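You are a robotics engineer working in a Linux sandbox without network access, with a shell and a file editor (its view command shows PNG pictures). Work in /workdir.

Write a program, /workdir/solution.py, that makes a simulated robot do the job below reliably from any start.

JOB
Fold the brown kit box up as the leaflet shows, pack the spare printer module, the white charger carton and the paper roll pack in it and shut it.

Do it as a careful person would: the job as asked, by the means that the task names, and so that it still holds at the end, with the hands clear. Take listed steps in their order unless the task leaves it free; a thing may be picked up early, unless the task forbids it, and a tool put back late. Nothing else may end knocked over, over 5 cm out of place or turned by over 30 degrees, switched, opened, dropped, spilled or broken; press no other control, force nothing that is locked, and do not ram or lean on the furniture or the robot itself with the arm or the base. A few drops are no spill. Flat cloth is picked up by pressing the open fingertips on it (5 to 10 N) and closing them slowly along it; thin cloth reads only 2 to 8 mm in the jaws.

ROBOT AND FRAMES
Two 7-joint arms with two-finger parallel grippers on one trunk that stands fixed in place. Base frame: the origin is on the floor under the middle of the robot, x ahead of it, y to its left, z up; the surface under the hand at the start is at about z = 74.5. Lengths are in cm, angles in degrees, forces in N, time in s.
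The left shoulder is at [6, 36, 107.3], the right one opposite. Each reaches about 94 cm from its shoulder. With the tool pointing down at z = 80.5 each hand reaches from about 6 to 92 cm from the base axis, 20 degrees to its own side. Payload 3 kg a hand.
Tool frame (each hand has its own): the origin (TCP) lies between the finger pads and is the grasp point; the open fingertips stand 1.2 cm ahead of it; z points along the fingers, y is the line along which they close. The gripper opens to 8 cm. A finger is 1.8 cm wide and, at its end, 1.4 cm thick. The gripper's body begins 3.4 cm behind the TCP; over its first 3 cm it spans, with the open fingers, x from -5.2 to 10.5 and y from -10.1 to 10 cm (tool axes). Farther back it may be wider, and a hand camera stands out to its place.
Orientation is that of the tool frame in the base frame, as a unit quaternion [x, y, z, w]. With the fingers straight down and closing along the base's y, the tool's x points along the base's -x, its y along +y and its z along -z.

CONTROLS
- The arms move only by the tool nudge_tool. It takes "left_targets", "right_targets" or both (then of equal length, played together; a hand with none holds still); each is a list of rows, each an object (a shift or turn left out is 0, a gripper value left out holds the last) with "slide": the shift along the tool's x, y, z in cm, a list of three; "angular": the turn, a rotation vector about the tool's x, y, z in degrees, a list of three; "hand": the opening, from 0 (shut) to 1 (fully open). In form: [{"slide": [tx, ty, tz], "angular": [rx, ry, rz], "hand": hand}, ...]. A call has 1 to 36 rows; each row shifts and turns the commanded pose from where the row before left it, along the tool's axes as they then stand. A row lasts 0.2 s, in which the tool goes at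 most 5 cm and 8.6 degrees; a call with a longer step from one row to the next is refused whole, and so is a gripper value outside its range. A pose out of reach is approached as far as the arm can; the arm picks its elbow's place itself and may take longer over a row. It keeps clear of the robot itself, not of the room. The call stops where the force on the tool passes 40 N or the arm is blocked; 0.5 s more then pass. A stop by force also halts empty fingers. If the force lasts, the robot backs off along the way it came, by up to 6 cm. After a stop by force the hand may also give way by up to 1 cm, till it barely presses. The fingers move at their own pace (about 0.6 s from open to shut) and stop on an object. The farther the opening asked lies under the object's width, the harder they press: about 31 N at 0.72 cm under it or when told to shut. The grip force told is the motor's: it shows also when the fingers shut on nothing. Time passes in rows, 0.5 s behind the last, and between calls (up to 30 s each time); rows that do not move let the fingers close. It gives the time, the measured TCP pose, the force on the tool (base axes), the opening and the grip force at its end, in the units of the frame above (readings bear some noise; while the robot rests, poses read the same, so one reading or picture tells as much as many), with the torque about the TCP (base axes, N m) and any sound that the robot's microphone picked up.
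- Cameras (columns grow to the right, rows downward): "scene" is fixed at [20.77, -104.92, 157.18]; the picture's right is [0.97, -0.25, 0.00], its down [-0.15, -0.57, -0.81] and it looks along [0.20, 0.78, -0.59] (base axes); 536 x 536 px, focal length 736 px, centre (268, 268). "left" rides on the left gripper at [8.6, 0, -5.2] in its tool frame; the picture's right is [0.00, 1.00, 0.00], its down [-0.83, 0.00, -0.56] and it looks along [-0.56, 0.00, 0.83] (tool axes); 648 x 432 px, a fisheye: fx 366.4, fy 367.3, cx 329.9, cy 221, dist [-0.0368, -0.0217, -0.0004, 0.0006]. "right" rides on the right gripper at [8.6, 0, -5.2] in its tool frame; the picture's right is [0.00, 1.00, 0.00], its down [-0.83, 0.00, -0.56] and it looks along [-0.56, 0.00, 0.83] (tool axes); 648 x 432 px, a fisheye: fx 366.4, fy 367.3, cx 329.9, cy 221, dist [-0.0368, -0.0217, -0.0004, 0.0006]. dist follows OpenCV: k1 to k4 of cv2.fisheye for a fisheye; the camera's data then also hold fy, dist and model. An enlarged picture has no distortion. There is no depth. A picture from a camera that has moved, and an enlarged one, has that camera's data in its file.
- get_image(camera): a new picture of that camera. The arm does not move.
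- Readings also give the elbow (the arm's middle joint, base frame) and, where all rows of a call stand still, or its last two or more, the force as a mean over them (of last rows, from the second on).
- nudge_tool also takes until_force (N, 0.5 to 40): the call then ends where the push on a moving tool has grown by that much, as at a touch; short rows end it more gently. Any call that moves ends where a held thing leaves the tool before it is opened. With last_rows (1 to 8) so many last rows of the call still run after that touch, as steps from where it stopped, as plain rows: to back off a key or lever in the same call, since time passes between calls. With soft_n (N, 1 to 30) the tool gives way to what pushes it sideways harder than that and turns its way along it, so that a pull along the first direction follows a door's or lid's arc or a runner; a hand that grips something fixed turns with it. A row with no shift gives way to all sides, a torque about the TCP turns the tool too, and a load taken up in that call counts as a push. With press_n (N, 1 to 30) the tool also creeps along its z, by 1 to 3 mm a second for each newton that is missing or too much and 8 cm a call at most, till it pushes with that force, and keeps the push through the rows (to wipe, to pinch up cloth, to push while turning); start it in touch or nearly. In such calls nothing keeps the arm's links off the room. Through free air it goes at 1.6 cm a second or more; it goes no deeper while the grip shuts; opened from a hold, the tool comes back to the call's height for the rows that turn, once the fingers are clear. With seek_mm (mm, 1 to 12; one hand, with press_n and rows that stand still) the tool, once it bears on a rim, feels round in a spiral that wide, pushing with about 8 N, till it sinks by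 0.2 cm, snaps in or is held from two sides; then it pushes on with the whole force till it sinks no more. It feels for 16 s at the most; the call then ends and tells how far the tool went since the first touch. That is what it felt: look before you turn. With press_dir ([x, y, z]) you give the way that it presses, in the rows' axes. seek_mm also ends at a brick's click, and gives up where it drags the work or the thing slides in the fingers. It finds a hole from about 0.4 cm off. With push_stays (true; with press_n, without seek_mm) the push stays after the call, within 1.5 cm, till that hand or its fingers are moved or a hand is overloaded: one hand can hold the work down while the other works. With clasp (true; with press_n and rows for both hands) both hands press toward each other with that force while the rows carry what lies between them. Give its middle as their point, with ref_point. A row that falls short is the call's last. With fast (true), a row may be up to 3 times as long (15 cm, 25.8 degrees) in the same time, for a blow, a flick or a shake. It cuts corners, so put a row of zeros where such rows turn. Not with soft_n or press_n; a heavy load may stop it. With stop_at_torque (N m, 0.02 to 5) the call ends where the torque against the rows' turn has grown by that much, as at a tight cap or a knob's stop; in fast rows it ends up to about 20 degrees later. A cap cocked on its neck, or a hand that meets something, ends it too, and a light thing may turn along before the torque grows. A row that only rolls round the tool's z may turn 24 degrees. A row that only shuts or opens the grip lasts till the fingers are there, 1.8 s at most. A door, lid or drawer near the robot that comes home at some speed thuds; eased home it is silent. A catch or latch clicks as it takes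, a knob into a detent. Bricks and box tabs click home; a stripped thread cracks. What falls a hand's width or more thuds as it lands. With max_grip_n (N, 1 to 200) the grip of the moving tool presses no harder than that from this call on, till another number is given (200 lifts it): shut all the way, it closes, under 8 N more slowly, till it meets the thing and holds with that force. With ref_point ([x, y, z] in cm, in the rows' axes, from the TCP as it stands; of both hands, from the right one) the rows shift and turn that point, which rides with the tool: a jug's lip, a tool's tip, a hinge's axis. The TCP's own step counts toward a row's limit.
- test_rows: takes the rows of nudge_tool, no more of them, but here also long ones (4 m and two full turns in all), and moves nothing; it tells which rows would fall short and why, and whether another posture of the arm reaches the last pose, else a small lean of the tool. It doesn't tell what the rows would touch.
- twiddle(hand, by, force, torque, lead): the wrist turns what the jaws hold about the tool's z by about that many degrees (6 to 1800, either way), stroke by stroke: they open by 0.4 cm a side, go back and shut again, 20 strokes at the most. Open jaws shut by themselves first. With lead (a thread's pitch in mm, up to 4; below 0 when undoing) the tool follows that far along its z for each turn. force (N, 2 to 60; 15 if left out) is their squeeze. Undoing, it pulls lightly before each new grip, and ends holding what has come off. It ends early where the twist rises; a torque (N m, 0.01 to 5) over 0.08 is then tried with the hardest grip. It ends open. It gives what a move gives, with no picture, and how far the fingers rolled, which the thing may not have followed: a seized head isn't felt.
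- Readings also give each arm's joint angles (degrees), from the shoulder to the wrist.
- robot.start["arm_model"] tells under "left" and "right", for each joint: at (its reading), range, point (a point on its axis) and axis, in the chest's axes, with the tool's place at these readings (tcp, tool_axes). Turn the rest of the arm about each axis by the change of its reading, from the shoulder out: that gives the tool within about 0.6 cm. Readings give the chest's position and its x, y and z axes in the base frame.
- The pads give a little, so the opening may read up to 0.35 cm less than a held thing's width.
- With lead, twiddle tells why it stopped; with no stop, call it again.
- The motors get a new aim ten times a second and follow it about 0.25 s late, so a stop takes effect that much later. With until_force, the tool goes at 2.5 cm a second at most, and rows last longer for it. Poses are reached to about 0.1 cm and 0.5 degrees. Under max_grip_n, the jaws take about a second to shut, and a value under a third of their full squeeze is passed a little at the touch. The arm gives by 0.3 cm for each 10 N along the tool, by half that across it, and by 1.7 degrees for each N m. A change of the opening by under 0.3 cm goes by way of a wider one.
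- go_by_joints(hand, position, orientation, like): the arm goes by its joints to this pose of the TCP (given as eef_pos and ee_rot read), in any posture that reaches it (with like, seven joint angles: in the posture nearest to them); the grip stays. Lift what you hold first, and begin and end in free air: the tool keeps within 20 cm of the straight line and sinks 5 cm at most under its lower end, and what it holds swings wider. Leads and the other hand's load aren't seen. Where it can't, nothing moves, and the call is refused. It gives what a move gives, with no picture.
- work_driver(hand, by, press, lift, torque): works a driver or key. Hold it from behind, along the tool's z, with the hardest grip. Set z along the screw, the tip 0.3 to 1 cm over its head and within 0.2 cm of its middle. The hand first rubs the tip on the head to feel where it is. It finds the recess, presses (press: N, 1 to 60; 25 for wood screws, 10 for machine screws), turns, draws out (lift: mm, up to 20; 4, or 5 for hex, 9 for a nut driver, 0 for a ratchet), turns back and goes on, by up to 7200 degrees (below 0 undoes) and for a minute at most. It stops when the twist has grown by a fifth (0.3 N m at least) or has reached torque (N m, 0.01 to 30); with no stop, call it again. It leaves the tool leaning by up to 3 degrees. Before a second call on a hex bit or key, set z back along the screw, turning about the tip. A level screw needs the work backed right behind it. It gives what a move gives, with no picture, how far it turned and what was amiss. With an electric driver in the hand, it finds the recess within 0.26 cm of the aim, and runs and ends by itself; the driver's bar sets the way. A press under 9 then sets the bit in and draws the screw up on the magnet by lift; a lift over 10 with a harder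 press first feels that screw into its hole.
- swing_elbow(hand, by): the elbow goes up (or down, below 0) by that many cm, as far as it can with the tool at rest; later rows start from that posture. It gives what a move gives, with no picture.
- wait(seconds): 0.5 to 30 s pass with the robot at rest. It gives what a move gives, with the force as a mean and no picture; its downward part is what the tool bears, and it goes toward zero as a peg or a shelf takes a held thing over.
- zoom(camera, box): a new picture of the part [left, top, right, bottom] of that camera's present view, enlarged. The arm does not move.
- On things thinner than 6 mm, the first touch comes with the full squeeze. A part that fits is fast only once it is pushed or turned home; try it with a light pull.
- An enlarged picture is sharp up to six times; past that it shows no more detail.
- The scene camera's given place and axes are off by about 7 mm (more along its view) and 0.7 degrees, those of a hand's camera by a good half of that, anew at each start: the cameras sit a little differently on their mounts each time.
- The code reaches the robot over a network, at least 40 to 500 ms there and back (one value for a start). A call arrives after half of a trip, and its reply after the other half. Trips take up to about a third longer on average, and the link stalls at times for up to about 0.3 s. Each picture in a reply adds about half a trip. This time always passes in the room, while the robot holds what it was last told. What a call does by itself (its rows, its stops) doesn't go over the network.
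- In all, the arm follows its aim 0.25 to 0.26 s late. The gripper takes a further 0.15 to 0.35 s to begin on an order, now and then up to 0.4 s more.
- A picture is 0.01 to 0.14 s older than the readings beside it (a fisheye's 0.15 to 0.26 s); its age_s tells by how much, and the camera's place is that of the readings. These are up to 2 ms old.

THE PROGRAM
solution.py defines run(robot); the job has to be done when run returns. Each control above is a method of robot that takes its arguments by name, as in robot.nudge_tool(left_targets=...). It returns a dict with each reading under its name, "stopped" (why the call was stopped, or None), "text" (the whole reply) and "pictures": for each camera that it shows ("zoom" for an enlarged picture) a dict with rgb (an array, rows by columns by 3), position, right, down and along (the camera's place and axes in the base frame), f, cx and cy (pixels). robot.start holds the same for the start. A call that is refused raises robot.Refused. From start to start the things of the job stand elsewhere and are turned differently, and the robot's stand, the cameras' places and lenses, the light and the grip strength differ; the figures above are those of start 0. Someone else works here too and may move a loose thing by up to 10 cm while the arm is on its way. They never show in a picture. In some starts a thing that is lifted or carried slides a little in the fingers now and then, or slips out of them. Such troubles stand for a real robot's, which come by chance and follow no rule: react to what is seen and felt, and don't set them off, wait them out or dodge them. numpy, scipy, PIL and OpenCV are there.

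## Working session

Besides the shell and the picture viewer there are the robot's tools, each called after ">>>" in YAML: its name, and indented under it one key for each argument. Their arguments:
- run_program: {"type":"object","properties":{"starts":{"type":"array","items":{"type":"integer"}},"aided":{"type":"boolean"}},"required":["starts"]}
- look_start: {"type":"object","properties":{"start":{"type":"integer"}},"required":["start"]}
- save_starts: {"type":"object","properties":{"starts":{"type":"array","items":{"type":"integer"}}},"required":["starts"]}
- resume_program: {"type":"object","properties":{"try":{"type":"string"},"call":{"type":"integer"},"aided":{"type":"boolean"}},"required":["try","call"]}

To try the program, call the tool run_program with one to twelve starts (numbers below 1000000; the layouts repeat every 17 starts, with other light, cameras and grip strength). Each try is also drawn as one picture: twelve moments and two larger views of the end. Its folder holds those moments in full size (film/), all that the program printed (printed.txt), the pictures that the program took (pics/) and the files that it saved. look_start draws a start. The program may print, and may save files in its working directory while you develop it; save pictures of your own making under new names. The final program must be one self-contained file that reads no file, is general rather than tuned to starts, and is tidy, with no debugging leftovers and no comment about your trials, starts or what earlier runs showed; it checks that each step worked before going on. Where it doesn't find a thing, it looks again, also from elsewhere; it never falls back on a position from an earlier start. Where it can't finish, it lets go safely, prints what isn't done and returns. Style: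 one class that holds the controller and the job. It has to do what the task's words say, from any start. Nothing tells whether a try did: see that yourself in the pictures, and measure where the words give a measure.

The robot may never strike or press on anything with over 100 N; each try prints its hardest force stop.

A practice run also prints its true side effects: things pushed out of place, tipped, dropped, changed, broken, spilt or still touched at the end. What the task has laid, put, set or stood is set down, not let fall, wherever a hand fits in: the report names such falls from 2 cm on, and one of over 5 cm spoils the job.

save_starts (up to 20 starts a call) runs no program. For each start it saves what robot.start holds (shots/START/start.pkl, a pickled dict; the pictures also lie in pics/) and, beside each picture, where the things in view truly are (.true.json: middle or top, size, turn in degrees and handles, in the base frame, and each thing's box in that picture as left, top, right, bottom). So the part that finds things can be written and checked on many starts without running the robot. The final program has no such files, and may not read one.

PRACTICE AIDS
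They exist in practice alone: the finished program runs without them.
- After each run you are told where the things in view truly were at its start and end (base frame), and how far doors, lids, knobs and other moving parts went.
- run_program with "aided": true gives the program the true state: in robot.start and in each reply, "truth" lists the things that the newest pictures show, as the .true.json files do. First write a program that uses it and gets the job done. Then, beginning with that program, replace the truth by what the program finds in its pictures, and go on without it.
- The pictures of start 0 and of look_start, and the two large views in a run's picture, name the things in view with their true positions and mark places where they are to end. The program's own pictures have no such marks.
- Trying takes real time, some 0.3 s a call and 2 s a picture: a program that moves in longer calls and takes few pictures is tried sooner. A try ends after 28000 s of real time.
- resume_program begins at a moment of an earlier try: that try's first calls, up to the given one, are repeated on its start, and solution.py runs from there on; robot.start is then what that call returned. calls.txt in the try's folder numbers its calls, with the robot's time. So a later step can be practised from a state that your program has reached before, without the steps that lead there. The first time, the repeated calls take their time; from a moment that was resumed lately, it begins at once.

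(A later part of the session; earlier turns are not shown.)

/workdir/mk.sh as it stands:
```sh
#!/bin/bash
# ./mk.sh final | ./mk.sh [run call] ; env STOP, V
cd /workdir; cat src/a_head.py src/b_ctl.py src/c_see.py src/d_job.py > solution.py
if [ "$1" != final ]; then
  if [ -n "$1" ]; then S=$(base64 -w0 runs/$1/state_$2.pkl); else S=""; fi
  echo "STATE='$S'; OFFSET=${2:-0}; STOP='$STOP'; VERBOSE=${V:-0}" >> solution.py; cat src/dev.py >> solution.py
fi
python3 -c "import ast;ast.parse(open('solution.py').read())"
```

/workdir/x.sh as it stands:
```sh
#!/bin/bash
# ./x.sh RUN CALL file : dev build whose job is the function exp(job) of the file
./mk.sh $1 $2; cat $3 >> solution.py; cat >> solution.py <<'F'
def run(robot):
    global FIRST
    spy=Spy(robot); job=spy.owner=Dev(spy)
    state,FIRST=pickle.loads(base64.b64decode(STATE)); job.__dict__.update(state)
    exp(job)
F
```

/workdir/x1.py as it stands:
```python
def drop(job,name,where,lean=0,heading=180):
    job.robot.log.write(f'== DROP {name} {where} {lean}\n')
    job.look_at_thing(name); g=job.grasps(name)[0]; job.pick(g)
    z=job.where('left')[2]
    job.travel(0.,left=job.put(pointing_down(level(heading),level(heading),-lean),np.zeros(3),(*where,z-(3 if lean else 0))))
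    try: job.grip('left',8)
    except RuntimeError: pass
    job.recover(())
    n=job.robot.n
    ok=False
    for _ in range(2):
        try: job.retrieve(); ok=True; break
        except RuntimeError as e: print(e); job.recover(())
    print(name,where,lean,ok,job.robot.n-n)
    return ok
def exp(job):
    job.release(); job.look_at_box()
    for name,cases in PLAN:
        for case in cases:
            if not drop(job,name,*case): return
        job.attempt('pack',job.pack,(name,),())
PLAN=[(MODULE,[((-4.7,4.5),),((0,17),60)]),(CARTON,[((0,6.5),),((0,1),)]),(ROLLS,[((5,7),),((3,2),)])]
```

```bash
cd /workdir && sed -n 1,420p src/d_job.py
```

```text
    # ------------------------------------------------------------------ looking

    @staticmethod
    def viewpoint(target, distance, heading=180., lean=30.):
        """The tool pose, with open fingers, whose camera looks at a point of the table from this distance."""
        axes = pointing_down(level(heading), level(heading), -lean)
        eye = np.array([*target[:2], TABLE]) - distance * axes @ CAMERA_AXES[:, 2]
        return eye - axes @ CAMERA, axes, WIDEST

    def look(self, hand, target, distance, heading=180., lean=30., half=40., clear=False):
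        """Takes a shot of the table around the target; with clear, the other hand makes way."""
        goals = {other: self.standby(other) for other in HANDS if clear}
        self.travel(exact=False, **{**goals, hand: self.viewpoint(target, distance, heading, lean)})
        self.untwist()
        return self.shoot(hand, target, half)

    def is_free(self, hand):
        return not self.holding and not self.pinning[hand]

    def look_at_box(self, *unsure, middle=(0, -7), heading=180., lean=30.):
        """Measures the box's place and the angles of the unsure creases, from farther away if need be."""
        target = placed((*middle, 0), self.place)
        for distance, swing in ((38, 0), (46, 35), (50, -35)):
            shot = self.look('right', target, distance, heading + swing, lean, clear=self.is_free('left'))
            if self.locate(shot, *unsure):
                return shot
        raise RuntimeError('the box is not to be seen')

    def look_around_blank(self, overview):
        """Takes shots of the flat blank from several sides with both cameras; gives them and its rough place."""
        self.travel(exact=False, left=self.viewpoint((52, 20), 52, lean=15), right=self.viewpoint(overview, 52, lean=15))
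        shots = [self.shoot('right', (52, -22), 45), self.shoot('left', (52, 5))]
        place = self.search_box(shots[0], np.arange(-90, 90, 3))
        shots += [self.look('right', placed((0, -7, 0), place), 38, heading, 25) for heading in (270, 350)]
        self.travel(exact=False, right=self.standby('right'), left=self.viewpoint((52, 2), 52, lean=15))
        return [*shots, self.shoot('left', (52, -5)), self.look('left', placed((0, 6, 0), place), 32, 100, 20)], place

    def survey(self):
        """Finds the blank, the leaflet and the table's edge, and how both cameras sit on their mounts."""
        for overview in ((52, -26), (48, -16), (56, -34)):
            self.mounts = {hand: np.zeros(6) for hand in HANDS}
            shots, place = self.look_around_blank(overview)
            for _ in range(2):
                place, _, self.mounts, share = self.fit_box(shots, place, self.folds, HANDS)
                shots = [self.redraw(shot) for shot in shots]
            if share > .84:
                self.place, self.leaflet = place, self.find_leaflet(shots)
                edge = self.find_table_edge(shots)
                self.stations = {name: self.station(*station, edge) for name, station in STATIONS.items()}
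                return True
        raise RuntimeError('the blank is not to be seen')

    def past_leaflet(self, points):
        """How far points stand past the leaflet's leaning face; negative ones are clear of it."""
        if self.leaflet is None:
            return np.full(len(points), -np.inf)
        along = unit(self.leaflet[1] - self.leaflet[0])
        offsets = points[:, :2] - self.leaflet.mean(0)
        beside = np.abs(offsets @ along) - np.linalg.norm(self.leaflet[1] - self.leaflet[0]) / 2 - 1
        return np.minimum(offsets @ [along[1], -along[0]] - LEAFLET_SLOPE * (points[:, 2] - TABLE), -beside)

    def station(self, place, reach, edge):
        """Shifts a work station so that the box bears on the table and the work clears the leaflet."""
        place = np.array([max(place[0], edge + 9), *place[1:]], float)
        while self.past_leaflet(placed(reach, place)).max() > -.3 and place[0] > edge + 7:
            place[0] -= .25
        return place

    def look_for_things(self, names):
        """Finds these things on the table, from other places too if need be; gives the first shot."""
        missing, first = set(names), None
        for target, heading in (((52, 14), 180), ((58, 0), 180), ((50, 26), 180), ((50, 8), 100), ((45, -12), 150)):
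            shot = self.look('left', target, 48, heading, 15, clear=True)
            first = first or shot
            for name in sorted(missing):
                place = self.find_thing(shot, name)
                if place is not None:
                    self.things[name] = place
                    missing.remove(name)
            if not missing:
                return first
        raise RuntimeError(f'not to be seen: {", ".join(sorted(missing))}')

    def look_at_thing(self, name):
        """Measures a thing's place from close by."""
        for _ in range(3):
            target = self.things[name]
            away = target[:2] - SHOULDER['left']
            far = np.linalg.norm(away) > 66
            heading = 180 + np.degrees(np.arctan2(away[1], away[0])) * far
            shot = self.look('left', target, 28, heading, 3 if far else 22, half=24, clear=True)
            place = self.find_thing(shot, name, near=target)
            if place is None:
                self.look_for_things([name])
                continue
            self.things[name] = place
            if np.linalg.norm(place[:2] - target[:2]) < 4:
                return
        raise RuntimeError(f'the {name} is not to be seen from close by')

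    def look_at_dropped(self):
        """Measures from three sides how the dropped thing has landed."""
        name = self.dropped
        for heading in (180, 100, 260):
            shot = self.look('left', self.things[name], 42, heading, 22, clear=True)
            own = self.signs_of(shot, name) > 0
            spot = self.best_spot(shot, disc_mean(own, 2.4), own, self.things[name], 24)
            if spot is not None:
                shots = [self.look('left', spot, 30, side, 8, half=14) for side in (80, 180, 280)]
                middle, sides = self.fit_lie(shots, name, spot)
                self.things[name] = np.array([*middle[:2], np.degrees(np.arctan2(sides[1, 0], sides[0, 0]))])
                return middle, sides
        raise RuntimeError(f'the dropped {name} is not to be seen')

    # ------------------------------------------------------------------ carrying things

    def crowding(self, name, fingers):
        """How far the corners of two fingers beside a thing reach into other things and the tray's walls."""
        depth = 0.
        for other in self.things.keys() - {name}:
            local = (fingers - placed((0, 0, 0), self.things[other])) @ turn(UP, self.things[other][2])
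            depth += max(0, .3 - (np.abs(local[..., :2]) - np.divide(THINGS[other].size[:2], 2)).max(-1).min())
        if self.folds['front wall'] > 80:
            for corners in (fingers - placed((0, 0, 0), self.place)) @ self.axes:
                outside = (np.abs(corners[:, :2]) - (9.66, 7.55)).max(1)
                between_ears = np.all(np.abs(corners[:, 0]) < 3.4) and np.all(corners[:, 1] < 0)
                depth += max(0, .4 + min(outside.max(), -outside.min())) * (not between_ears)
        return depth

    def grasps(self, name, wide=False, lie=None):
        """The ways to grip a thing, flat or in a given lie, the best first; the cost grows with what is in the way.

        With wide, also those across its length. Each comes with the turn that lays the thing flat.
        """
        thing, place, options = THINGS[name], self.things[name], []
        middle, sides = lie or (placed(thing.size[2] / 2 * UP, place), turn(UP, place[2]))
        homeward, face = np.array([*SHOULDER['left'] - middle[:2], 0]), sides[:, 2] * np.copysign(1, sides[2, 2])
        lean = np.clip(3.5 * (np.linalg.norm(homeward) - 76), 0, 16)
        for quarter in range(0, 4, 1 if wide else 2):
            closing, width = sides[:, 1 - quarter % 2], thing.size[1 - quarter % 2]
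            heading = (np.degrees(np.arctan2(closing[1], closing[0])) + 180 * (quarter // 2) - 30) % 360 - 60
            camera, opening = level(heading), min(WIDEST, width + 1.6)
            axes = pointing_down(camera, camera * np.sign(camera @ homeward), lean)
            tip = middle + (thing.size[2] / 2 - thing.depth) * UP - thing.off * camera * (not wide)
            tipped = np.degrees(np.arctan2(np.cross(face, UP) @ axes[:, 1], face[2]))
            righting = turn(axes[:, 1], np.clip(tipped, -38, 38))
            fingers = tip + np.array([[(x, side * (opening / 2 + y), 0) for x in (-1, 1) for y in (0, 1.9)]
                                      for side in (-1, 1)]) @ axes.T
            cost = (max(0, self.past_leaflet(tip + (HAND_OUTLINE - TIP) @ axes.T).max() + 1)
                    + self.crowding(name, fingers) + lean / 8 * (1 - abs(camera @ unit(homeward))) + 3 * (heading < -15)
                    + 4 * max(0, abs(closing[2]) - .35) + 2 * max(0, -.25 - righting[2] @ camera))
            options.append(SimpleNamespace(
                name=name, cost=cost, liking=cost + .3 * (quarter % 2) + abs(heading - 180) / 900, heading=heading,
                lean=lean, pose=(tip - axes @ TIP, axes), width=width, opening=opening, across=quarter % 2,
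                middle=middle, corners=corners_of(name, sides), righting=righting))
        return sorted(options, key=lambda option: option.liking)

    def is_awkward(self, name):
        """Tells whether a thing lies so that it cannot be gripped in the way in which it is packed."""
        grasp = self.grasps(name)[0]
        return grasp.cost > .2 or grasp.lean > 0

    def shift_of(self, name):
        """How far a thing under the left fingers has moved and turned since it was measured."""
        place, height = self.things[name], THINGS[name].size[2]
        shot = self.shoot('left', place, 16, height)
        # Neither pale things behind it nor the tray's walls before it must draw the fit away.
        shot.classes *= self.fill(shot, [placed(body_of(name, .3) - height * UP, place)])
        shot.card *= 1 - self.silhouette(shot, self.place, self.folds, WALLS, -height)
        seen = self.fit_thing(shot, name, shadow(placed(height / 2 * DOWN, place), shot.eye), -height, place[2:])
        if seen is None:
            return np.full(3, np.inf)
        return np.array([*(seen - place)[:2], (seen[2] - place[2] + 90) % 180 - 90])

    def pick(self, grasp):
        """Grips a thing and lifts it, over the tray's walls once these are up."""
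        name, (position, axes) = grasp.name, grasp.pose
        top = grasp.middle[2] + grasp.corners[:, 2].max()
        self.fly('left', (np.array([*position[:2], top + 1 + TIP[2]]), axes, grasp.opening))
        if name != self.dropped and np.any(np.abs(self.shift_of(name)) > (.8, .8, 12)):
            raise RuntimeError(f'the {name} is no longer where it was seen')
        if self.go('left', grasp.pose, step=.5, until_force=5) and self.pose('left')[0][2] > position[2] + .4:
            raise RuntimeError(f'a finger met something beside the {name}')
        if abs(self.grip('left', 0, max_grip_n=20) - grasp.width) > (1 if name == self.dropped else .5):
            self.grip('left', grasp.opening, max_grip_n=200)
            self.dropped = name
            raise RuntimeError(f'the {name} was not between the fingers')
        grasp.width, self.load = self.reply['left_opening'], grasp
        self.shift('left', self.lift() * UP, step=2)

    def lift(self):
        return 6.4 if self.folds['front wall'] > 80 else 4.

    def set_down(self, grasp, pose):
        """Carries the gripped thing level to over a pose, lowers it till it stands and lets go."""
        (position, axes), (goal, goal_axes) = self.aim['left'], pose
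        height = grasp.pose[0][2] + self.lift()
        self.go('left', (np.array([*position[:2], height]), axes), step=2)
        if self.leaflet is not None and position[0] > self.leaflet[1, 0] - 3:
            self.go('left', (np.array([self.leaflet[1, 0] - 3, position[1], height]), axes), step=3)
        self.travel(0., left=(np.array([*goal[:2], height]), goal_axes))
        if abs(self.reply['left_opening'] - grasp.width) > 1:
            raise RuntimeError(f'the {grasp.name} slipped out')
        self.go('left', (np.array([*goal[:2], height - .3]), goal_axes), step=.5)
        self.go('left', (goal + .5 * DOWN, goal_axes), step=.3, until_force=3)
        if self.load and self.pose('left')[0][2] > goal[2] + 1.8:
            raise RuntimeError(f'the {grasp.name} met something on its way down')
        self.load = None
        self.grip('left', grasp.width + .6, max_grip_n=200)
        self.shift('left', 7 * UP, step=1.5)

    def clearances(self, points):
        """How far points lie outside the part of the table that the box and the fingers will sweep."""
        corners = [placed([(x, y, 0) for x in (-wide, wide) for y in (-33, front)], place) for place, wide, front in (
            (self.place, 13, 17), (self.stations['near side'], 17, 19.5), (self.stations['walls'], 17, 23),
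            (self.stations['lid'], 14, 12))]
        area = cv2.convexHull(np.concatenate(corners)[:, :2].astype(np.float32))
        return np.array([-cv2.pointPolygonTest(area, (float(x), float(y)), True) for x, y, *_ in points])

    def put_aside(self, name, shot, lie=None):
        """Moves a thing to the nearest free spot of the mat in a shot, turned so that it is easy to grip."""
        if not lie:
            self.look_at_thing(name)
        own = self.fill(shot, [placed(body_of(name, 1.5), self.things[name])])
        room = cv2.erode(((shot.classes == MAT) | (own > 0)).astype(np.uint8),
                         np.ones((int(9 / CELL), int(9.5 / CELL))), borderValue=0)
        spots = shot.corner + 8 * CELL * np.argwhere(room[::8, ::8])[:, ::-1]
        spots = [spot for spot, clearance in zip(spots, self.clearances(spots))
                 if clearance > 5.2 and 30 < np.linalg.norm(spot - SHOULDER['left']) < 70
                 and self.past_leaflet(np.array([[*spot, TABLE]]))[0] < -12
                 and all(np.linalg.norm(spot - place[:2]) > 9 for other, place in self.things.items() if other != name)]
        if not spots:
            raise RuntimeError(f'there is no room to put the {name} aside')
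        spot = min(spots, key=lambda spot: np.linalg.norm(spot - self.things[name][:2]))
        grasp = self.grasps(name, True, lie)[0]
        heading = min((90, 270) if grasp.across else (0, 180), key=lambda angle: abs(angle - grasp.heading))
        spin, (position, axes) = turn(UP, heading - grasp.heading) @ grasp.righting, grasp.pose
        middle = np.array([*spot, TABLE - np.min(grasp.corners @ spin[2])])
        self.pick(grasp)
        self.set_down(grasp, (middle + spin @ (position - grasp.middle), spin @ axes))
        self.things[name] = np.array([*spot, heading - 90 * grasp.across])

    def draw_along(self, name, lie):
        """Draws a thing in the tray to where the fingers can get beside it, by a light press on its top."""
        middle, sides = lie
        corners = middle + corners_of(name, sides)
        way = min((length * level(heading) for length in (1.5, 3) for heading in range(0, 360, 45)), key=lambda way: (
            self.grasps(name, True, (middle + way, sides))[0].cost + self.crowding(name, np.array([corners + way]))))
        over = np.array([*middle[:2], corners[:, 2].max() + 2.5])
        self.fly('left', (over, self.axes @ pointing_down(-X), 0))
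        if self.shift('left', (over[2] - TABLE - 2) * DOWN, step=.3, until_force=2):
            self.shift('left', way @ self.axes, step=.25, rest=1, **self.pressing('left', DOWN, 3))
        self.shift('left', 6 * UP, step=1)

    def retrieve(self):
        """Sees to it that the dropped thing lies flat on the mat, however and wherever it has landed."""
        name = self.dropped
        for count in range(6):
            middle, sides = lie = self.look_at_dropped()
            local = (middle - placed((0, 0, 0), self.place)) @ self.axes
            in_tray = self.folds['front wall'] > 80 and np.all(np.abs(local[:2]) < (9.7, 7.9))
            if abs(sides[2, 2]) > .94 and local[2] < 2.4 and not in_tray:
                self.dropped = None
                return
            if in_tray and count < 2 and self.grasps(name, True, lie)[0].cost > .3:
                self.draw_along(name, lie)
            else:
                self.put_aside(name, self.look('left', (52, 14), 48, 180, 15), lie)
        raise RuntimeError(f'the dropped {name} does not come to lie flat')

    def clear_the_way(self):
        """Moves aside each thing that lies in the work area or could not be packed from where it lies."""
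        if self.dropped:
            self.retrieve()
        for _ in range(7):
            shot = self.look_for_things(THINGS)
            in_the_way = dict(zip(self.things, self.clearances(self.things.values()) < 4.4))
            names = [name for name in THINGS if in_the_way[name] or self.is_awkward(name)]
            if not names:
                return True
            self.put_aside(min(names, key=lambda name: self.grasps(name, wide=True)[0].liking - in_the_way[name]), shot)
        return False

    # ------------------------------------------------------------------ folding the tray

    def is_at(self, station, short=(1.3, 1.3, 3)):
        error = self.place - self.stations[station]
        return np.all(error < (1.3, 1.3, 3)) and np.all(-error < short)

    def slide(self, station):
        """Brings the box to a station and lets go of it. The flat blank may stop short of the leaflet's side."""
        goal = self.stations[station].copy()
        if self.folds['near side'] < 8:
            for _ in range(4):
                if self.is_at(station, (2.5, 1.5, 7.5)):
                    return
                if self.drag(goal):
                    goal -= np.clip(self.place - self.stations[station], (0, -1, 0), (1, 1, 2))
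            raise RuntimeError('the blank does not slide to its station')
        if self.folds['near side'] > 65 and not self.is_at(station):
            self.carry(station)
            self.release()
            self.shift('left', 7 * UP)

    def drag(self, goal):
        """Slides the flat blank, caged between the shut fingers in two of its inner corners.

        Tells whether the fingers went the whole way.
        """
        nook = np.array([9.2, -28.65, 0])
        tight = self.past_leaflet(placed(nook + (HAND_OUTLINE - CAMERA_CORNER) @ pointing_down(-X).T, self.place)).max()
        corners = {'left': (pointing_down(-X), BACK_CORNER, np.array([-9.35, 14.95, 0]), Y - X),
                   'right': (pointing_down(-X, -X, 12 * (tight > -1.5)), CAMERA_CORNER, nook, X - Y)}
        sag = dict.fromkeys(HANDS, 0.)

        def cage(play, height):
            return {hand: (*self.put(axes, edge, corner + play * away + (height + sag[hand]) * UP), 0)
                    for hand, (axes, edge, corner, away) in corners.items()}

        def lead(play, height, way=np.zeros(3), rows=1):
            poses = []
            for _ in range(rows):
                self.place = self.place + way / rows
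                poses.append(cage(play, height))
            met = self.move(**{hand: [pose[hand] for pose in poses] for hand in HANDS},
                            step=.3 if rows == 1 else 2, until_force=12)
            for hand in HANDS:
                sag[hand] += .5 * (self.aim[hand][0][2] - self.pose(hand)[0][2] - sag[hand])
            return met

        self.travel(**cage(.8, 1.2))
        way = goal - self.place
        count = int(np.linalg.norm(way * (1, 1, .5)) / 4) + 1
        stages = [(.8, .5), (.8, .2), (.2, .15), *[(.2, .15, way / count, 10)] * count]
        halted = any(lead(*stage) for stage in stages)
        self.move(**{hand: [(self.aim[hand][0] + self.axes @ (.8 * corners[hand][3] + rise * UP), self.aim[hand][1])
                            for rise in (.2, 1.2)] for hand in HANDS}, step=.3, until_force=40)
        self.look_at_box()
        return not halted

    def peel(self, hand, hinge, outward, length, top, lean, force):
        """Lifts a panel that lies flat on the table by its edge.

        The fingers push against the edge, walk it up by rocking from one to the other, get under it and rise.
        """
        gap, half = 2., 2.4
        flat = pointing_down(outward)
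        along = flat[:, 1]
        first, second = BACK_CORNER + half * Y, BACK_CORNER - half * Y
        twist, rock = np.degrees(.13 / half), np.degrees(.3 / half)

        def axes(roll, yaw, leaning=0.):
            return (turn(np.cross(UP, outward), leaning) @ turn(np.cross(outward, along), yaw * twist)
                    @ turn(np.cross(along, UP), roll * rock) @ flat)

        def height():
            return min(self.where(hand, (x, y, 1.24), True)[2] for x in (-.9, .9) for y in (-half, half))

        start = np.array([*(hinge + (length + .5) * outward + half * along)[:2], .7])
        self.fly(hand, (*self.put(axes(0, 1), first, start), gap))
        self.shift(hand, (.32 - height()) * UP, step=.2, rest=1)
        for _ in range(5):
            self.shift(hand, (.11 - height()) * UP, step=.12, rest=1)
            if self.shift(hand, -1.4 * outward, step=.15, until_force=2.5) and height() < .19:
                break
            self.shift(hand, (start - self.where(hand, first)) @ outward * outward, step=.3)
        else:
            raise RuntimeError('the edge of the card was not felt')
        self.stay(hand, 2, **self.pressing(hand, -outward, force))
        edge, pivot, way = self.where(hand, first) @ outward, self.where(hand, second), []
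        for roll, yaw, give in ((.35, 1, .05), (.7, 1, .15), (1, 1, .25), (1, .4, .4), (1, 0, .6), (1, -.4, .4), (1, -1, .25)):
            tool = axes(roll, yaw)
            behind = max(0, outward @ tool @ (second - first))
            way.append(self.put(tool, second, pivot + outward * (edge - pivot @ outward - give / length + behind)))
        self.go(hand, *way, **self.pressing(hand, -outward, force))
        contact, lowest, way = second - .5 * UP, np.degrees(.6 / length), []
        origin = self.where(hand, contact)
        for part in np.linspace(0, 1, 10)[1:]:
            inward, rise = np.subtract(cos_sin(lowest + part * (top - lowest)), cos_sin(lowest)) * length
            way.append(self.put(axes(max(0, 1 - 1.5 * part), -min(1, 3 - 3 * part), lean * part), contact,
                                origin + (inward - .1 * rise) * outward + rise * UP))
        self.go(hand, *way, rest=1, **self.pressing(hand, -outward, force))

    def fold_side(self, side):
        """Creases a side well past upright, so that it springs back to upright."""
        sign, name = SIDES[side], f'{side} side'
        worker, holder = HANDS if side == 'near' else HANDS[::-1]
        self.slide(name)
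        outward, hinge = sign * X, np.array([9.66 * sign, -5.5 * sign, CARD / 2])

        def under(angle, radius, lean):
            cos, sin = cos_sin(angle)
            return self.put(pointing_down(outward, outward, lean), BACK_CORNER,
                            hinge + radius * (cos * outward + sin * UP) + CARD / 2 * (sin * outward - cos * UP))

        holding = pointing_down(-outward, -outward, 15 if side == 'near' else 0)
        self.travel(**{worker: self.put(pointing_down(outward), TIP, (17 * sign, -11 * sign, 11)),
                       holder: self.put(holding, TIP, (-6 * sign, 5.5 * sign, 11))})
        self.pin(holder, (-5 * sign, 4.4 * sign), holding, 4.8, 22)
        if self.folds[name] < 35:
            self.peel(worker, hinge, outward, 5.05 * cos_sin(self.folds[name])[0], 36, 20, 6)
        else:
            self.fly(worker, (*under(15, 6, 20), 2.))
        self.go(worker, *map(under, np.linspace(40, 161, 16), np.linspace(4.3, 4.2, 16), np.linspace(20, 28, 16)),
                step=1.5, rest=41)
        self.go(worker, *map(under, np.linspace(135, 75, 5), np.linspace(4.2, 4.6, 5), np.linspace(28, 15, 5)), step=1.5)
        self.shift(worker, (2 * sign, -5.5 * sign, 8))
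        self.unpin(holder)
        self.folds.update({name: 90., f'{side} back ear': -25., f'{side} front ear': -25.})
        self.look_at_box(name)
        return self.folds[name] > 83

    def swing_ear(self, hand, pose_at, clearance):
        """Sweeps an ear well past square with the shut fingers and lets it spring back."""
        self.fly(hand, (*pose_at(0, clearance), 0), 10.)
        self.go(hand, *map(pose_at, np.linspace(0, 156, 12)), step=1.2, rest=15)
        self.go(hand, *map(pose_at, (130, 110, 90, 75, 60)), step=1.5)

    def fold_front_ear(self, side):
        """Folds an ear in, then nudges its side, which has leant out meanwhile, back to upright."""
```

```bash
cd /workdir && sed -n 420,820p src/d_job.py; cat src/dev.py
```

```text
        """Folds an ear in, then nudges its side, which has leant out meanwhile, back to upright."""
        sign, name = SIDES[side], f'{side} front ear'

        def pose_at(angle, clearance=0.):
            mirror = np.array([sign, 1, 1])
            facing = level(max(angle, 45)) * mirror
            return self.put(pointing_down(facing, facing, np.interp(angle, (30, 90, 130), (10, 6, 0))), TIP,
                            ((9.66, 7.55, 1.3) + 4 * level(angle + 90) + (1.04 + clearance) * level(angle)) * mirror)

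        self.slide(name if side == 'far' else 'walls')
        self.travel(left=self.put(pointing_down(-X), TIP, (-8, 18, 13)))
        self.pin('right', (4, -20), pointing_down(-Y), WIDEST, 16)
        self.swing_ear('left', pose_at, 4.2)
        self.shift('left', 5.5 * UP)
        self.go('left', *(self.put(pointing_down(sign * X), BACK_CORNER, (x * sign, 5, z))
                          for x, z in ((12.5, 7), (12.5, 3.8), (11, 3.8))))
        self.shift('left', -2 * sign * X, step=.3, until_force=2.5)
        self.shift('left', 1.5 * sign * X, step=.5)
        self.unpin('right')
        self.folds[name] = 88.
        self.look_at_box(name)
        return self.folds[name] > 45

    def fork(self, toward, camera, finger, where, lean, gap):
        """The pose with the inner tip of the finger behind (-1) or ahead (1) at a place, and the opening."""
        side = finger * np.sign(pointing_down(camera)[:, 1] @ toward)
        return *self.put(pointing_down(camera, toward, lean), TIP + side * gap / 2 * Y, where), gap

    def fold_front_wall(self):
        """Raises the front wall, rolls its inner wall over the ears and presses the tabs into their slots."""
        def behind_inner_wall(wall, bend, distance, lean):
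            return self.put(pointing_down(Y, Y, lean), BACK_CORNER, (0, 7.88, CARD / 2) + 5.12 * upright(wall)
                            + .7 * upright(wall + bend / 2) + distance * upright(wall + bend)
                            + CARD / 2 * upright(wall + bend - 90))

        def astride(y, z, lean, gap=4.3):
            return self.fork(Y, -X, -1, (-3.3, y, z), lean, gap)

        if self.folds['front wall'] < 80:
            self.clicks = 0
        elif self.clicks >= 2:
            return True
        self.slide('walls')
        self.pin('right', (4, -10.5), pointing_down(-X, Y, .5), WIDEST, 20)
        if self.folds['front wall'] < 20:
            self.peel('left', np.array([0, 7.88, CARD / 2]), Y, 10.77, 30, 20, 5)
            self.go('left', *(behind_inner_wall(wall, bend, 3.5, lean) for wall, bend, lean in (
                (28, 20, 20), (38, 25, 20), (50, 32, 18), (65, 40, 15), (80, 48, 15), (88, 58, 15), (88, 75, 15),
                (88, 92, 15))), step=1., rest=3)
            if np.linalg.norm(self.force('left')) < 2:
                raise RuntimeError('the front wall slipped off the fingers')
            self.go('left', *(behind_inner_wall(wall, bend, 3.5, 15) for wall, bend in ((80, 65), (60, 50), (38, 30))),
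                    step=1.5)
            self.shift('left', (0, 2, 5))
        self.fly('left', astride(15.5, 7.2, 20), 13.)
        self.go('left', *(astride(*stage) for stage in (
            (11, 8, 20), (8, 8.4, 20), (6.5, 7.7, 20), (5.2, 6.6, 20), (4.3, 5.4, 20), (4.1, 4.2, 12), (4, 2.8, 5),
            (4, 2, 0))), step=.7, rest=1)
        self.press_down('right', 5)  # lets the box settle between the jaws
        for gap, z in ((3.3, 1.5), (2.3, 1.), (1.4, 1.)):  # the fingertip stays on the inner wall's face
            self.go('left', astride(8.2 - gap, z, 0, gap), step=.3, rest=3)
        self.go('left', astride(7.55, 1.1, 0, 0), rest=4, max_grip_n=200)
        if .6 < self.reply['left_opening'] < 3:
            for _ in range(3):
                if self.clicks < 2:
                    self.go('left', astride(6.1, 1.3, -2, 3.), rest=3, max_grip_n=200)
                    self.go('left', astride(7.6, 1.3, -2, 0), rest=6)
                    self.stay('left', 14, **self.pressing('left', DOWN, 27))
                    self.stay('left', 10, max_grip_n=15, **self.pressing('left', DOWN, 25))
        self.grip('left', 3.2 if self.clicks else 6., max_grip_n=200)
        self.shift('left', 5.5 * UP, step=1.5, exact=False)
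        self.unpin('right')
        self.folds['front wall'] = 90.
        self.look_at_box('front wall')
        return self.clicks > 0 and self.folds['front wall'] > 80

    def fold_back_ear(self, side):
        sign, name = SIDES[side], f'{side} back ear'

        def pose_at(angle, clearance=0.):
            mirror = np.array([sign, -1, 1])
            facing = np.clip(angle, 80, 120) if side == 'near' else 85
            cos, sin = cos_sin(angle - facing)
            return self.put(pointing_down(level(facing) * mirror * sign), TIP, mirror * (
                (9.66, 7.55, 2.6) + 3.6 * level(angle + 90) + (.14 + .9 * cos + 2.1 * abs(sin) + clearance) * level(angle)))

        if side == 'near':
            self.slide('walls')
            self.pin('right', (6, -27), pointing_down(-X, X, 15), 5.6, 14)
            self.swing_ear('left', pose_at, 3.3)
            self.unpin('right')
        else:
            self.carry(name)
            self.press_down('left', 22)
            self.swing_ear('right', pose_at, 3.3)
        self.folds[name] = 87.
        self.look_at_box(name, middle=(0, -13))
        return self.folds[name] > 60

    # ------------------------------------------------------------------ holding the tray

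    def relax(self):
        """Takes the load off the left hand as it pinches a wall."""
        self.pinning['left'] = 0
        for _ in range(2):
            if np.linalg.norm(self.force('left')) > 3:
                position, axes = self.aim['left']
                self.go('left', (position + self.force('left') * (.015, .015, .028), axes), rest=2, until_force=40)
        self.sync('left')

    def release(self):
        self.relax()
        self.grip('left', 3.2)
        self.holding = False

    def carry(self, station):
        """Pinches the front wall, or before that is up the near side, and slides the box to a station."""
        if not self.holding:
            camera, spot = (-X, (-5, 7.55, 2)) if self.folds['front wall'] > 80 else (Y, (-9.6, 0, 2))
            self.travel(right=self.standby('right'))
            self.fly('left', (*self.put(pointing_down(camera), TIP, spot), 3.6), 9.)
            self.holding = True
            if not (.6 < self.grip('left', 0, max_grip_n=200) < 1.3 or camera is Y):
                raise RuntimeError('the front wall was not between the fingers')
        self.relax()
        if not self.is_at(station):
            point, axes = self.where('left'), self.axes.T @ self.aim['left'][1]
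            self.place = self.stations[station].copy()
            self.go('left', self.put(axes, np.zeros(3), point + .1 * UP), step=1.5, swing=3, rest=2)
            self.look_at_box(middle=(0, -13))
            self.relax()

    def tip_tray(self, angle):
        """Tips the pinched tray about its front edge, so that the lid leaves the table; gives the level pose."""
        self.relax()
        point, axes = self.where('left') + .1 * UP, self.axes.T @ self.aim['left'][1]
        tilt, edge = turn(-X, angle), 8 * Y
        self.go('left', self.put(tilt @ axes, np.zeros(3), edge + tilt @ (point - edge)), swing=2, rest=2)
        return self.put(axes, np.zeros(3), point)

    # ------------------------------------------------------------------ the lid

    def behind_lid(self, wall, lid, distance, lean=45., up_finger=0.):
        """The right hand's pose behind the lid, at a distance from its crease, for angles of wall and lid."""
        axes, normal = pointing_down(-Y, -Y, lean), upright(270 - wall - lid)
        point, proud = (BACK_CORNER - up_finger * UP, 0.) if up_finger else (TIP, .9 * abs(axes[:, 0] @ normal))
        return self.put(axes, point, (3, -7.88, CARD / 2) + 5.17 * upright(180 - wall)
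                        + distance * upright(180 - wall - lid) + (CARD / 2 + proud) * normal)

    def push_lid(self, *stages, **orders):
        self.go('right', *(self.behind_lid(*stage) for stage in stages), **orders)

    def approach_lid(self, stage, height=14.):
        position, axes = self.behind_lid(*stage)
        self.fly('right', (position - 4.5 * self.axes @ Y, axes, 6.), height)
        self.go('right', (position, axes), step=1, rest=1)

    def raise_back_wall(self, distance, *further):
        """Slides down behind the half-raised lid to near its crease and pushes the back wall upright.

        The fingers wipe to and fro on the way, or their friction would buckle the lid's crease.
        """
        stages = [(57, 35, distance), (58, 35, 10), (63, 35, 2.8), (77, 31, 3.2), (89, 30, 3.6), *further]
        rows = rows_along(self.aim['right'], [self.behind_lid(*stage) for stage in stages], .7, 8.)
        self.go('right', *((position + (1.5 if leg % 2 else -3.5) * self.axes @ X, axes)
                           for leg, (_, position, axes) in enumerate(rows)), rows[-1][1:], step=1.7, rest=6)

    def fold_back_wall(self):
        """Raises the back wall against the ears, then lays the lid out again for its wings and flap."""
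        self.carry('far wing')
        level_pose = self.tip_tray(9)
        self.approach_lid((9, 5, 19.1, 35, 2.6))
        self.go('left', level_pose, swing=2, rest=2)
        self.press_down('left', 22)
        self.push_lid(*((wall, .65 * wall, 19.1, 35, 2.6) for wall in (15, 24, 33)),
                      *((wall, .65 * wall, 16.1, 40) for wall in (42, 49, 56)), step=1.5, rest=1)
        self.raise_back_wall(15.5)
        raised = np.linalg.norm(self.force('right')) > .6
        self.push_lid((72, 30, 4), (66, 30, 9), (55, 28, 13, 40), (32, 16, 17, 40), step=2)
        self.shift('right', -5 * Y)
        arc = [self.put(pointing_down(-X), TIP, (0, -7.88, CARD) + 19 * upright(180 - angle))
               for angle in (76, 60, 45, 30, 15, 1.5)]
        self.fly('right', (*arc[0], 0), 27.)
        self.go('right', *arc[1:], step=1.5, rest=8)
        self.shift('right', 9 * UP, step=2)
        self.folds.update({'back wall': 2., 'lid': 6.})
        self.look_at_box(middle=(0, -13))
        return raised

    def pinch_over(self, crease, outward, camera, height):
        """Bends a panel of the lid by shutting the leaning jaws on its edge and rolling them over."""
        def jaws(lean, z=height, out=0.):
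            return self.put(turn(-X, 10) @ pointing_down(camera, outward, lean), TIP + 2.2 * UP,
                            crease + z * UP + out * outward + .25 * Y)

        level_pose = self.tip_tray(7)
        self.fly('right', (*jaws(30, 8, 1.3), WIDEST))
        self.go('right', jaws(30, out=1.3), jaws(30), step=1, rest=1)
        self.grip('right', 0)
        self.go('right', *map(jaws, (15, 0, -15, -30)), swing=5, rest=1)
        self.go('right', jaws(0), jaws(15), (*jaws(15), 5.), swing=6, rest=3)
        self.go('left', level_pose, swing=2, rest=2)

    def fold_wing(self, side):
        """Creases a wing of the lid nearly flat, so that it springs back to square."""
        outward, name = SIDES[side] * X, f'{side} wing'
        crease = 9.2 * outward - 22 * Y

        def ahead(out, z, lean):
            return self.fork(outward, -Y, 1, crease + out * outward + z * UP, lean, 5.)

        self.carry('far wing' if side == 'far' else 'lid')
        if self.folds[name] < 45:
            self.pinch_over(crease, outward, -Y, 2.)
        else:
            self.fly('right', ahead(3.8, 3, 0), 10.)
        self.press_down('left', 26)
        self.go('right', ahead(2.2, 3.8, 0), ahead(0, 3.8, -8), ahead(-2.2, 3.3, -10), step=.8, rest=1)
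        self.go('right', ahead(-3.6, 2.2, -7), ahead(-4.4, 1.2, -4), step=.6, rest=15)
        self.go('right', ahead(-3.5, 3, -4), ahead(-1, 5, -4), ahead(.5, 7, 0), ahead(.5, 12, 0), step=1.5)
        self.folds[name] = 92.
        self.look_at_box(name, middle=(0, -16))
        return self.folds[name] > 85

    def fold_flap(self):
        """Creases the flap only part of the way: its spring against the front wall keeps the lid shut."""
        self.carry('lid')
        self.pinch_over(-27.85 * Y, -Y, -X, 3.)
        self.shift('right', 9 * UP, step=1.5)
        self.folds['flap'] = 62.
        self.look_at_box('flap', middle=(0, -16))
        return self.folds['flap'] > 35

    # ------------------------------------------------------------------ packing and shutting

    def is_packed(self, name):
        """Tells whether a thing was last seen in its place in the tray."""
        place, wanted = self.things[name], placed((*THINGS[name].place, 0), self.place)
        askew = (place[2] - self.place[2] + 90) % 180 - 90
        return np.linalg.norm(place[:2] - wanted[:2]) < .9 and abs(askew) < 10

    def pack(self, name):
        thing = THINGS[name]
        if self.holding:
            self.release()
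            self.look_at_box()
        if self.dropped:
            self.retrieve()
            if not all(map(self.pack, takewhile(name.__ne__, THINGS))):  # its fall may have moved the others
                return False
        self.look_at_thing(name)
        if self.is_packed(name):
            return True
        if self.is_awkward(name):
            self.put_aside(name, self.look_for_things([name]))
            self.look_at_thing(name)
        grasp = self.grasps(name)[0]
        self.pick(grasp)
        tip = (thing.place[0] + thing.off, thing.place[1], CARD + thing.size[2] - thing.depth)
        self.set_down(grasp, self.put(pointing_down(-X), TIP, tip))
        self.things[name] = np.array([*placed((*thing.place, 0), self.place)[:2], self.place[2]])
        shot = self.look('left', self.place, 32)
        if not self.locate(shot):
            self.look_at_box()
        place = self.find_thing(shot, name, near=self.things[name], floor=CARD)
        if place is None:
            return False
        self.things[name] = place
        return self.is_packed(name)

    def block_tray(self):
        """Holds the tray by the top of its front wall, with the left hand leant out of the lid's way."""
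        if np.any(np.abs(self.place - self.stations['lid']) > (2.5, 2.5, 6)):
            self.slide('lid')
        self.travel(right=self.standby('right'))
        position, axes = self.put(pointing_down(Y, Y, 42), CAMERA_CORNER, (-4, 7.9, 6.1))
        self.fly('left', (position + .5 * UP, axes, 1.6))
        self.sync('left')
        self.go('left', (position, axes), rest=1)
        self.touch_down('left', 18)

    def lift_lid(self):
        """Swings the lid upright by the crease of its flap, then walks the two fingers over that crease."""
        def rocked(distance, ahead, lower):
            position, axes = self.behind_lid(56, 38, distance, 40, .2)
            spin = self.axes @ turn(UP, 14 * ahead) @ turn(Y, 14 * lower) @ self.axes.T
            return position + (axes - spin @ axes) @ BACK_CORNER, spin @ axes

        wall = self.folds['back wall']
        lid = max(self.folds['lid'], 9 - wall)
        self.approach_lid((wall, lid, 14.8, 35, .2), 26.)
        self.push_lid(*((*angles, 14.8, 35, .2) for angles in ((15, 22), (30, 27), (43, 32))
                        if sum(angles) > wall + lid), (56, 38, 14.8, 35, .2), step=1.5, rest=1)
        self.sync('right')
        self.go('right', rocked(14.8, -1, 0), rocked(13.8, -1, 1), rocked(13.8, 1, 1), rocked(12.8, 1, 0), swing=5)

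    def shut(self):
        """Swings the lid over, tucks the flap in behind the front wall and presses the lid home."""
        def on_flap(lid, flap, distance):
            return self.fork(Y, -X, 1, (-2, -7.88, 5.31) + 14.8 * upright(lid) + distance * upright(lid - flap)
                             + CARD / 2 * upright(lid - flap + 90), 27, 4.)

        def backstop(y, z):
            return self.put(pointing_down(-Y, -Y, 30), BACK_CORNER, (3, y, z))

        self.look_at_box(middle=(0, -13))
        self.block_tray()
        self.lift_lid()
        self.folds.update({'back wall': 20., 'lid': 30.})
        self.raise_back_wall(12.5, (89, 43, 5))
        self.unpin('left')
        self.shift('left', (0, 7, 3.5))
        self.push_lid((88, 53, 5), (88, 63, 5), step=.4, rest=1)
        position, axes, gap = on_flap(45, 62, 3)
        self.go('left', (position + self.axes @ (-2, 8, -1), axes, gap), (position + self.axes @ (-4, 7, 9), axes), rest=2)
        self.folds.update({'back wall': 89., 'lid': 60.})
        if not self.locate(self.shoot('left', self.place), 'lid') or self.folds['lid'] < 30:
            raise RuntimeError('the lid is not seen leaning over the tray')
        self.push_lid((88, 63, 5), step=.4, rest=1)
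        position, axes, gap = on_flap(45, 62, 3)
        self.go('left', (position + self.axes @ (0, 2, 0), axes), rest=1)
        self.sync('left')
        self.go('left', *(on_flap(lid, 62, 3) for lid in (38, 31, 23)), step=1, rest=1)
        self.shift('right', (0, -.7, 1.2), step=.6)
        self.go('right', backstop(-9.5, 7.5), backstop(-9.5, 4.2), step=1, rest=1)
        self.sync('left', 'right')
        self.go('right', backstop(-8.02, 4.2), step=.5, rest=1)
        for bend in (111, 121):
            if not self.go('left', *(on_flap(*stage) for stage in (
                    (23, 80, 2.8), (22, 95, 2.6), (21, bend, 2.5), (17, bend, 2.5), (13, bend - 3, 2.5))),
                    step=.3, rest=2, until_force=9):
                break
            self.go('left', on_flap(22, 95, 2.6), step=.5)
        else:
            raise RuntimeError('the flap does not go in behind the front wall')
        rear = self.where('left', TIP - gap / 2 * Y)
        self.go('left', self.fork(Y, -X, -1, rear, 10, gap), self.fork(Y, -X, -1, rear - .8 * UP, -4, gap), swing=4, rest=1)
        self.shift('left', (5.1 - self.where('left', TIP)[2]) * UP, step=.3, until_force=10)
        self.shift('left', 4 * UP, step=.5)
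        self.shift('right', -3 * Y, step=.5)
        self.folds.update({'back wall': 88., 'lid': 94., 'flap': 86.})
        self.look_at_box('lid', middle=(0, 3), heading=265., lean=5.)
        return self.folds['back wall'] + self.folds['lid'] > 176

    # ------------------------------------------------------------------ the job

    def steps(self):
        """The job in its order: what is to be done, the method, its arguments and the creases that it bends."""
        return [
            ('find the blank', self.survey, (), ()),
            ('clear the work area', self.clear_the_way, (), ()),
            *((f'fold the {side} side', self.fold_side, (side,), (f'{side} side',)) for side in SIDES),
            *((f'fold the {side} front ear', self.fold_front_ear, (side,), (f'{side} front ear',))
              for side in ('far', 'near')),
            ('fold and lock the front wall', self.fold_front_wall, (), ('front wall',)),
            *((f'fold the {side} back ear', self.fold_back_ear, (side,), (f'{side} back ear',)) for side in SIDES),
            ('fold the back wall', self.fold_back_wall, (), ('back wall', 'lid')),
            ('fold the far wing', self.fold_wing, ('far',), ('far wing',)),
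            ('fold the flap', self.fold_flap, (), ('flap',)),
            ('fold the near wing', self.fold_wing, ('near',), ('near wing',)),
            *((f'pack the {name}', self.pack, (name,), ()) for name in THINGS),
            ('shut the lid', self.shut, (), ('back wall', 'lid', 'flap')),
        ]

    def attempt(self, what, step, arguments, creases):
        """Does a step till its check is met; after a mishap it lets go and looks at the box anew."""
        for _ in range(5):
            try:
                if step(*arguments):
                    return True
                print(f'{what}: did not take')
            except Exception as trouble:
                print(f'{what}: {trouble}')
                self.recover(creases)
        return False

    def recover(self, creases):
        for _ in range(2):
            try:
                self.let_go()
                if self.stations:
                    self.look_at_box(*creases)
                return
            except Exception as trouble:
                print(f'while letting go: {trouble}')

    def work(self):
        steps = self.steps()
        while steps and self.attempt(*steps[0]):
            steps.pop(0)
        try:
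            self.let_go()
        except Exception as trouble:
            print(f'while letting go: {trouble}')
        print(f'Not done: {"; ".join(step[0] for step in steps)}.' if steps else 'The box is folded, packed and shut.')


def run(robot):
    KitBoxPacker(robot).work()


import json, pickle, base64, time
np.set_printoptions(suppress=True, precision=2, linewidth=200)
class Spy:
    def __init__(s, robot): s.r=robot; s.start=robot.start; s.Refused=robot.Refused; s.n=OFFSET; s.truth={}; s.see(robot.start); s.log=open('log.txt','w'); s.owner=None
    def see(s, r):
        for t in r.get('truth',[]): s.truth[t['name']]=t
    def angles(s): return ' '.join(f"{''.join(w[0] for w in k[14:].split())}={t['now']:.0f}" for k,t in sorted(s.truth.items()) if 'now' in t and abs(t['now'])>.5)
    def __getattr__(s, name):
        def call(**kw):
            import sys
            r=getattr(s.r,name)(**kw); s.n+=1; old=dict(s.truth); s.see(r); o=s.owner; extra=''
            for t in r.get('truth',[]):
                if 'now' in t or t['name'] not in old or 'centre' not in t or 'inside' in t['name'] or 'divider' in t['name'] or 'kit box' in t['name']: continue
                d=np.subtract(t['centre'],old[t['name']]['centre'])
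                if 'left_eef_pos' in r and any(k in t['name'] for k in THINGS) and np.linalg.norm(np.subtract(r['left_eef_pos'],t['centre']))<4 and r['left_gripper_force']>5:
                    extra+=f" HELD{np.round(Rotation.from_quat(r['left_ee_rot']).inv().apply(np.subtract(t['centre'],r['left_eef_pos'])),1)}t{t['tilt']}"
                elif np.linalg.norm(d)>(.5 if 'box' not in t['name'] else 2.5): extra+=f" MOVED {t['name'][-8:]}{np.round(d,1)}t{t.get('tilt')}"
            f=sys._getframe(); names=[]
            while f and len(names)<3:
                if f.f_code.co_name not in ('call','move','go','shift','stay','fly','travel'): names.append(f'{f.f_code.co_name}:{f.f_lineno}')
                f=f.f_back
            line=f"#{s.n} {r.get('time',0):.0f} {'<'.join(names[:2])} "
            if name=='nudge_tool':
                for h in HANDS:
                    if h+'_targets' in kw: line+=f"{h[0]}{o.axes.T@(r[h+'_eef_pos']-placed((0,0,0),o.place))} F{np.round(o.axes.T@r.get(h+'_mean force',r[h+'_force']),1)} o{r[h+'_opening']} "
                b=s.truth.get('brown kit box')
                if b: line+=f"box{np.round(o.axes.T@(b['centre']-placed((0,0,0),o.place)),1)} {(b['yaw']-o.place[2])%360-180:.0f} "
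                line+=s.angles()+(' STOP '+r['stopped'][:150] if r['stopped'] else '')
                for h in HANDS:
                    if h+'_targets' in kw and o.leaflet is not None:
                        p,R=o.aim[h]; worst=-9
                        for row in kw[h+'_targets']:
                            p=p+R@row.get('slide',[0,0,0]); R=R@Rotation.from_rotvec(row.get('angular',[0,0,0]),degrees=True).as_matrix()
                            pts=p+HAND_OUTLINE@R.T; pts=pts[pts[:,2]<TABLE+28]
                            if len(pts): worst=max(worst,o.past_leaflet(pts).max())
                        if worst>0: line+=f' !!LEAFLET {h} {worst:.1f}'
                line+=''.join(' !!'+l.replace('out of reach, approached as far as the arm can','OOR')[:200] for l in r['text'].split('\n') if 'out of reach' in l or 'heard' in l)
            if 'left_elbow' in r:
                with open('joints.txt','a') as f: f.write(f"#{s.n} {names[0]} "+' '.join(f"{h[0]} {np.round(r[h+'_eef_pos']).astype(int)} q{np.round(r[h+'_joint angles']).astype(int)} e{np.round(r[h+'_elbow']).astype(int)}" for h in HANDS)+'\n')
            s.log.write(line+extra+'\n'); s.log.flush()
            return r
        return call
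class Dev(KitBoxPacker):
    KEYS=('mounts','place','folds','things','leaflet','stations','holding','load','dropped','pinning','clicks','aim')
    def attempt(self, what, step, arguments, creases):
        pickle.dump(({k:getattr(self,k) for k in self.KEYS},what),open(f'state_{self.robot.n}.pkl','wb'))
        self.robot.log.write(f'== {what} at {self.robot.n}\n')
        if STOP and what.startswith(STOP): return False
        ok=super().attempt(what, step, arguments, creases)
        b=self.robot.truth.get('brown kit box')
        e=np.array([*(self.place[:2]-b['centre'][:2]),(self.place[2]-b['yaw'])%360-180]) if b else self.place
        line=f"#{self.robot.n} {what[5:]} {'' if ok else 'FAILED'} {e} "+' '.join(f'{self.folds[c]:.0f}' for c in creases)
        self.robot.log.write('   '+line+' | '+self.robot.angles()+'\n')
        if what.startswith('find'): self.robot.log.write(f'   {self.mounts} {self.leaflet} {self.stations}\n')
        if VERBOSE or not ok: print(line)
        return ok
    def locate(self, shot, *unsure):
        ok=super().locate(shot,*unsure)
        self.robot.log.write(f"   locate {ok} {self.place} share {self.fit_box([shot],self.place,self.folds)[3]:.2f} "+' '.join(f"{''.join(w[0] for w in k.split())}={v:.0f}" for k,v in self.folds.items() if v)+'\n')
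        return ok
    def find_thing(self, shot, name, **kw):
        p=super().find_thing(shot,name,**kw); t=[t for k,t in self.robot.truth.items() if name in k]
        self.robot.log.write(f"   find {name} {p} true {[(x['centre'],x['yaw'],x['tilt']) for x in t]}\n")
        return p
    def recover(self, creases):
        import traceback; self.robot.log.write('   TROUBLE '+' | '.join(l.strip() for l in traceback.format_exc().split('\n')[-8:] if 'line' in l or 'Error' in l or 'Refused' in l).replace('File ','')[-300:]+'\n')
        super().recover(creases)
    def shift_of(self, name):
        place=self.things[name]; d=super().shift_of(name); t=[t for k,t in self.robot.truth.items() if name in k]
        self.robot.log.write(f"   shift {name} {d} true {[np.round(x['centre'][:2]-place[:2],2) for x in t]}\n")
        return d
    def look_at_dropped(self):
        name=self.dropped; m,s=lie=super().look_at_dropped(); t=[t for k,t in self.robot.truth.items() if name in k]
        line=f"   lie {name[-6:]} {self.axes.T@(m-placed((0,0,0),self.place))} tilt {np.degrees(np.arccos(abs(s[2,2]))):.0f} h {self.things[name][2]%180:.0f} slopes {s[2]} cost {self.grasps(name,True,lie)[0].cost:.1f} | "+''.join(f"err {np.round(m-x['centre'],1)} tilt {x['tilt']} yaw {x['yaw']%180:.0f} {x['foot_top_z']}" for x in t)
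        self.robot.log.write(line+'\n')
        return lie
    def steps(self):
        steps=super().steps()
        while FIRST and steps[0][0]!=FIRST: steps.pop(0)
        return steps
def run(robot):
    global FIRST
    spy=Spy(robot); job=spy.owner=Dev(spy); FIRST=None
    if STATE:
        state,FIRST=pickle.loads(base64.b64decode(STATE)); job.__dict__.update(state)
    job.work()
```

```bash
cd /workdir && ./x.sh 078_start43 275 x1.py && ls runs | tail -4
```

```text
078_start50
079_start49
080_start43
081_start43
```

>>> resume_program:
  try: "078_start43"
  call: 275
  aided: true

```text
start 43: the program ran to its end; ended at 1624 s after 451 calls; force stops 0; side effects: none; picture: runs/082_start43/film.png
truly, at the start (base frame, cm): brown kit box middle [44.1, -21.1, 74.6], turned -180.0 degrees; spare printer module middle [61.7, 18.9, 76.1], turned -98.0 degrees; brown kit box inside top [44.1, -21.2, 74.8], turned -180.0 degrees; white charger carton middle [56.8, 3.1, 75.9], turned 105.0 degrees; paper roll pack middle [48.2, 13.7, 76.0], turned 115.0 degrees; brown kit box back wall middle [44.1, -31.5, 74.6], turned to -0.0 degrees (shut 90.0, open 0.0); brown kit box left back ear middle [56.3, -31.5, 74.6], turned to 0.0 degrees (shut 90.0, open 0.0); brown kit box left side middle [56.4, -21.1, 74.6], turned to 0.0 degrees (shut 90.0, open 0.0); brown kit box lid middle [44.1, -41.5, 74.6], turned to 0.0 degrees (shut 90.0, open 0.0); brown kit box left lid wing middle [55.3, -41.8, 74.6], turned to 0.0 degrees (shut 90.0, open 0.0); brown kit box right back ear middle [31.9, -31.5, 74.6], turned to 0.0 degrees (shut 90.0, open 0.0); brown kit box right side middle [31.9, -21.1, 74.6], turned to 0.0 degrees (shut 90.0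, open 0.0); brown kit box right lid wing middle [33.0, -41.8, 74.6], turned to 0.0 degrees (shut 90.0, open 0.0); brown kit box front wall middle [44.1, -10.6, 74.6], turned to -0.0 degrees (shut 90.0, open 0.0); brown kit box lid flap middle [44.1, -51.0, 74.6], turned to 0.0 degrees (shut 90.0, open 0.0); brown kit box left front ear middle [56.3, -10.6, 74.6], turned to -0.0 degrees (shut 90.0, open 0.0)
truly, at the end (base frame, cm): 
truly, parts that move: brown kit box back wall turns from 90 (shut) to 0 (open) degrees: -0 at the start, -0 to 0.2 on the way, 0.2 at the end; brown kit box left back ear turns from 90 (shut) to 0 (open) degrees: 0 at the start, 0 to 84.3 on the way, 84.3 at the end; brown kit box left side turns from 90 (shut) to 0 (open) degrees: 0 at the start, 0 to 89.9 on the way, 89.9 at the end; brown kit box lid turns from 90 (shut) to 0 (open) degrees: 0 at the start, 0 to 5.1 on the way, 5.1 at the end; brown kit box left lid wing turns from 90 (shut) to 0 (open) degrees: 0 at the start, 0 to 91.3 on the way, 91.3 at the end; brown kit box right back ear turns from 90 (shut) to 0 (open) degrees: 0 at the start, 0 to 86.9 on the way, 86.9 at the end; brown kit box right side turns from 90 (shut) to 0 (open) degrees: 0 at the start, 0 to 90 on the way, 90 at the end; brown kit box right lid wing turns from 90 (shut) to 0 (open) degrees: 0 at the start, 0 to 93 on the way, 92.9 at the end
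printer module (-4.7, 4.5) 0 True 45
printer module (0, 17) 60 True 52
charger carton (0, 6.5) 0 True 31
charger carton (0, 1) 0 True 31
pack: the charger carton met something on its way down
pack: the charger carton met something on its way down
pack: the charger carton met something on its way down
pack: the charger carton met something on its way down
pack: the charger carton met something on its way down
#631  FAILED [-0.03 -0.03  0.26] 
the paper roll pack met something on its way down
the paper roll pack was not between the fingers
paper roll pack (5, 7) 0 False 80
```

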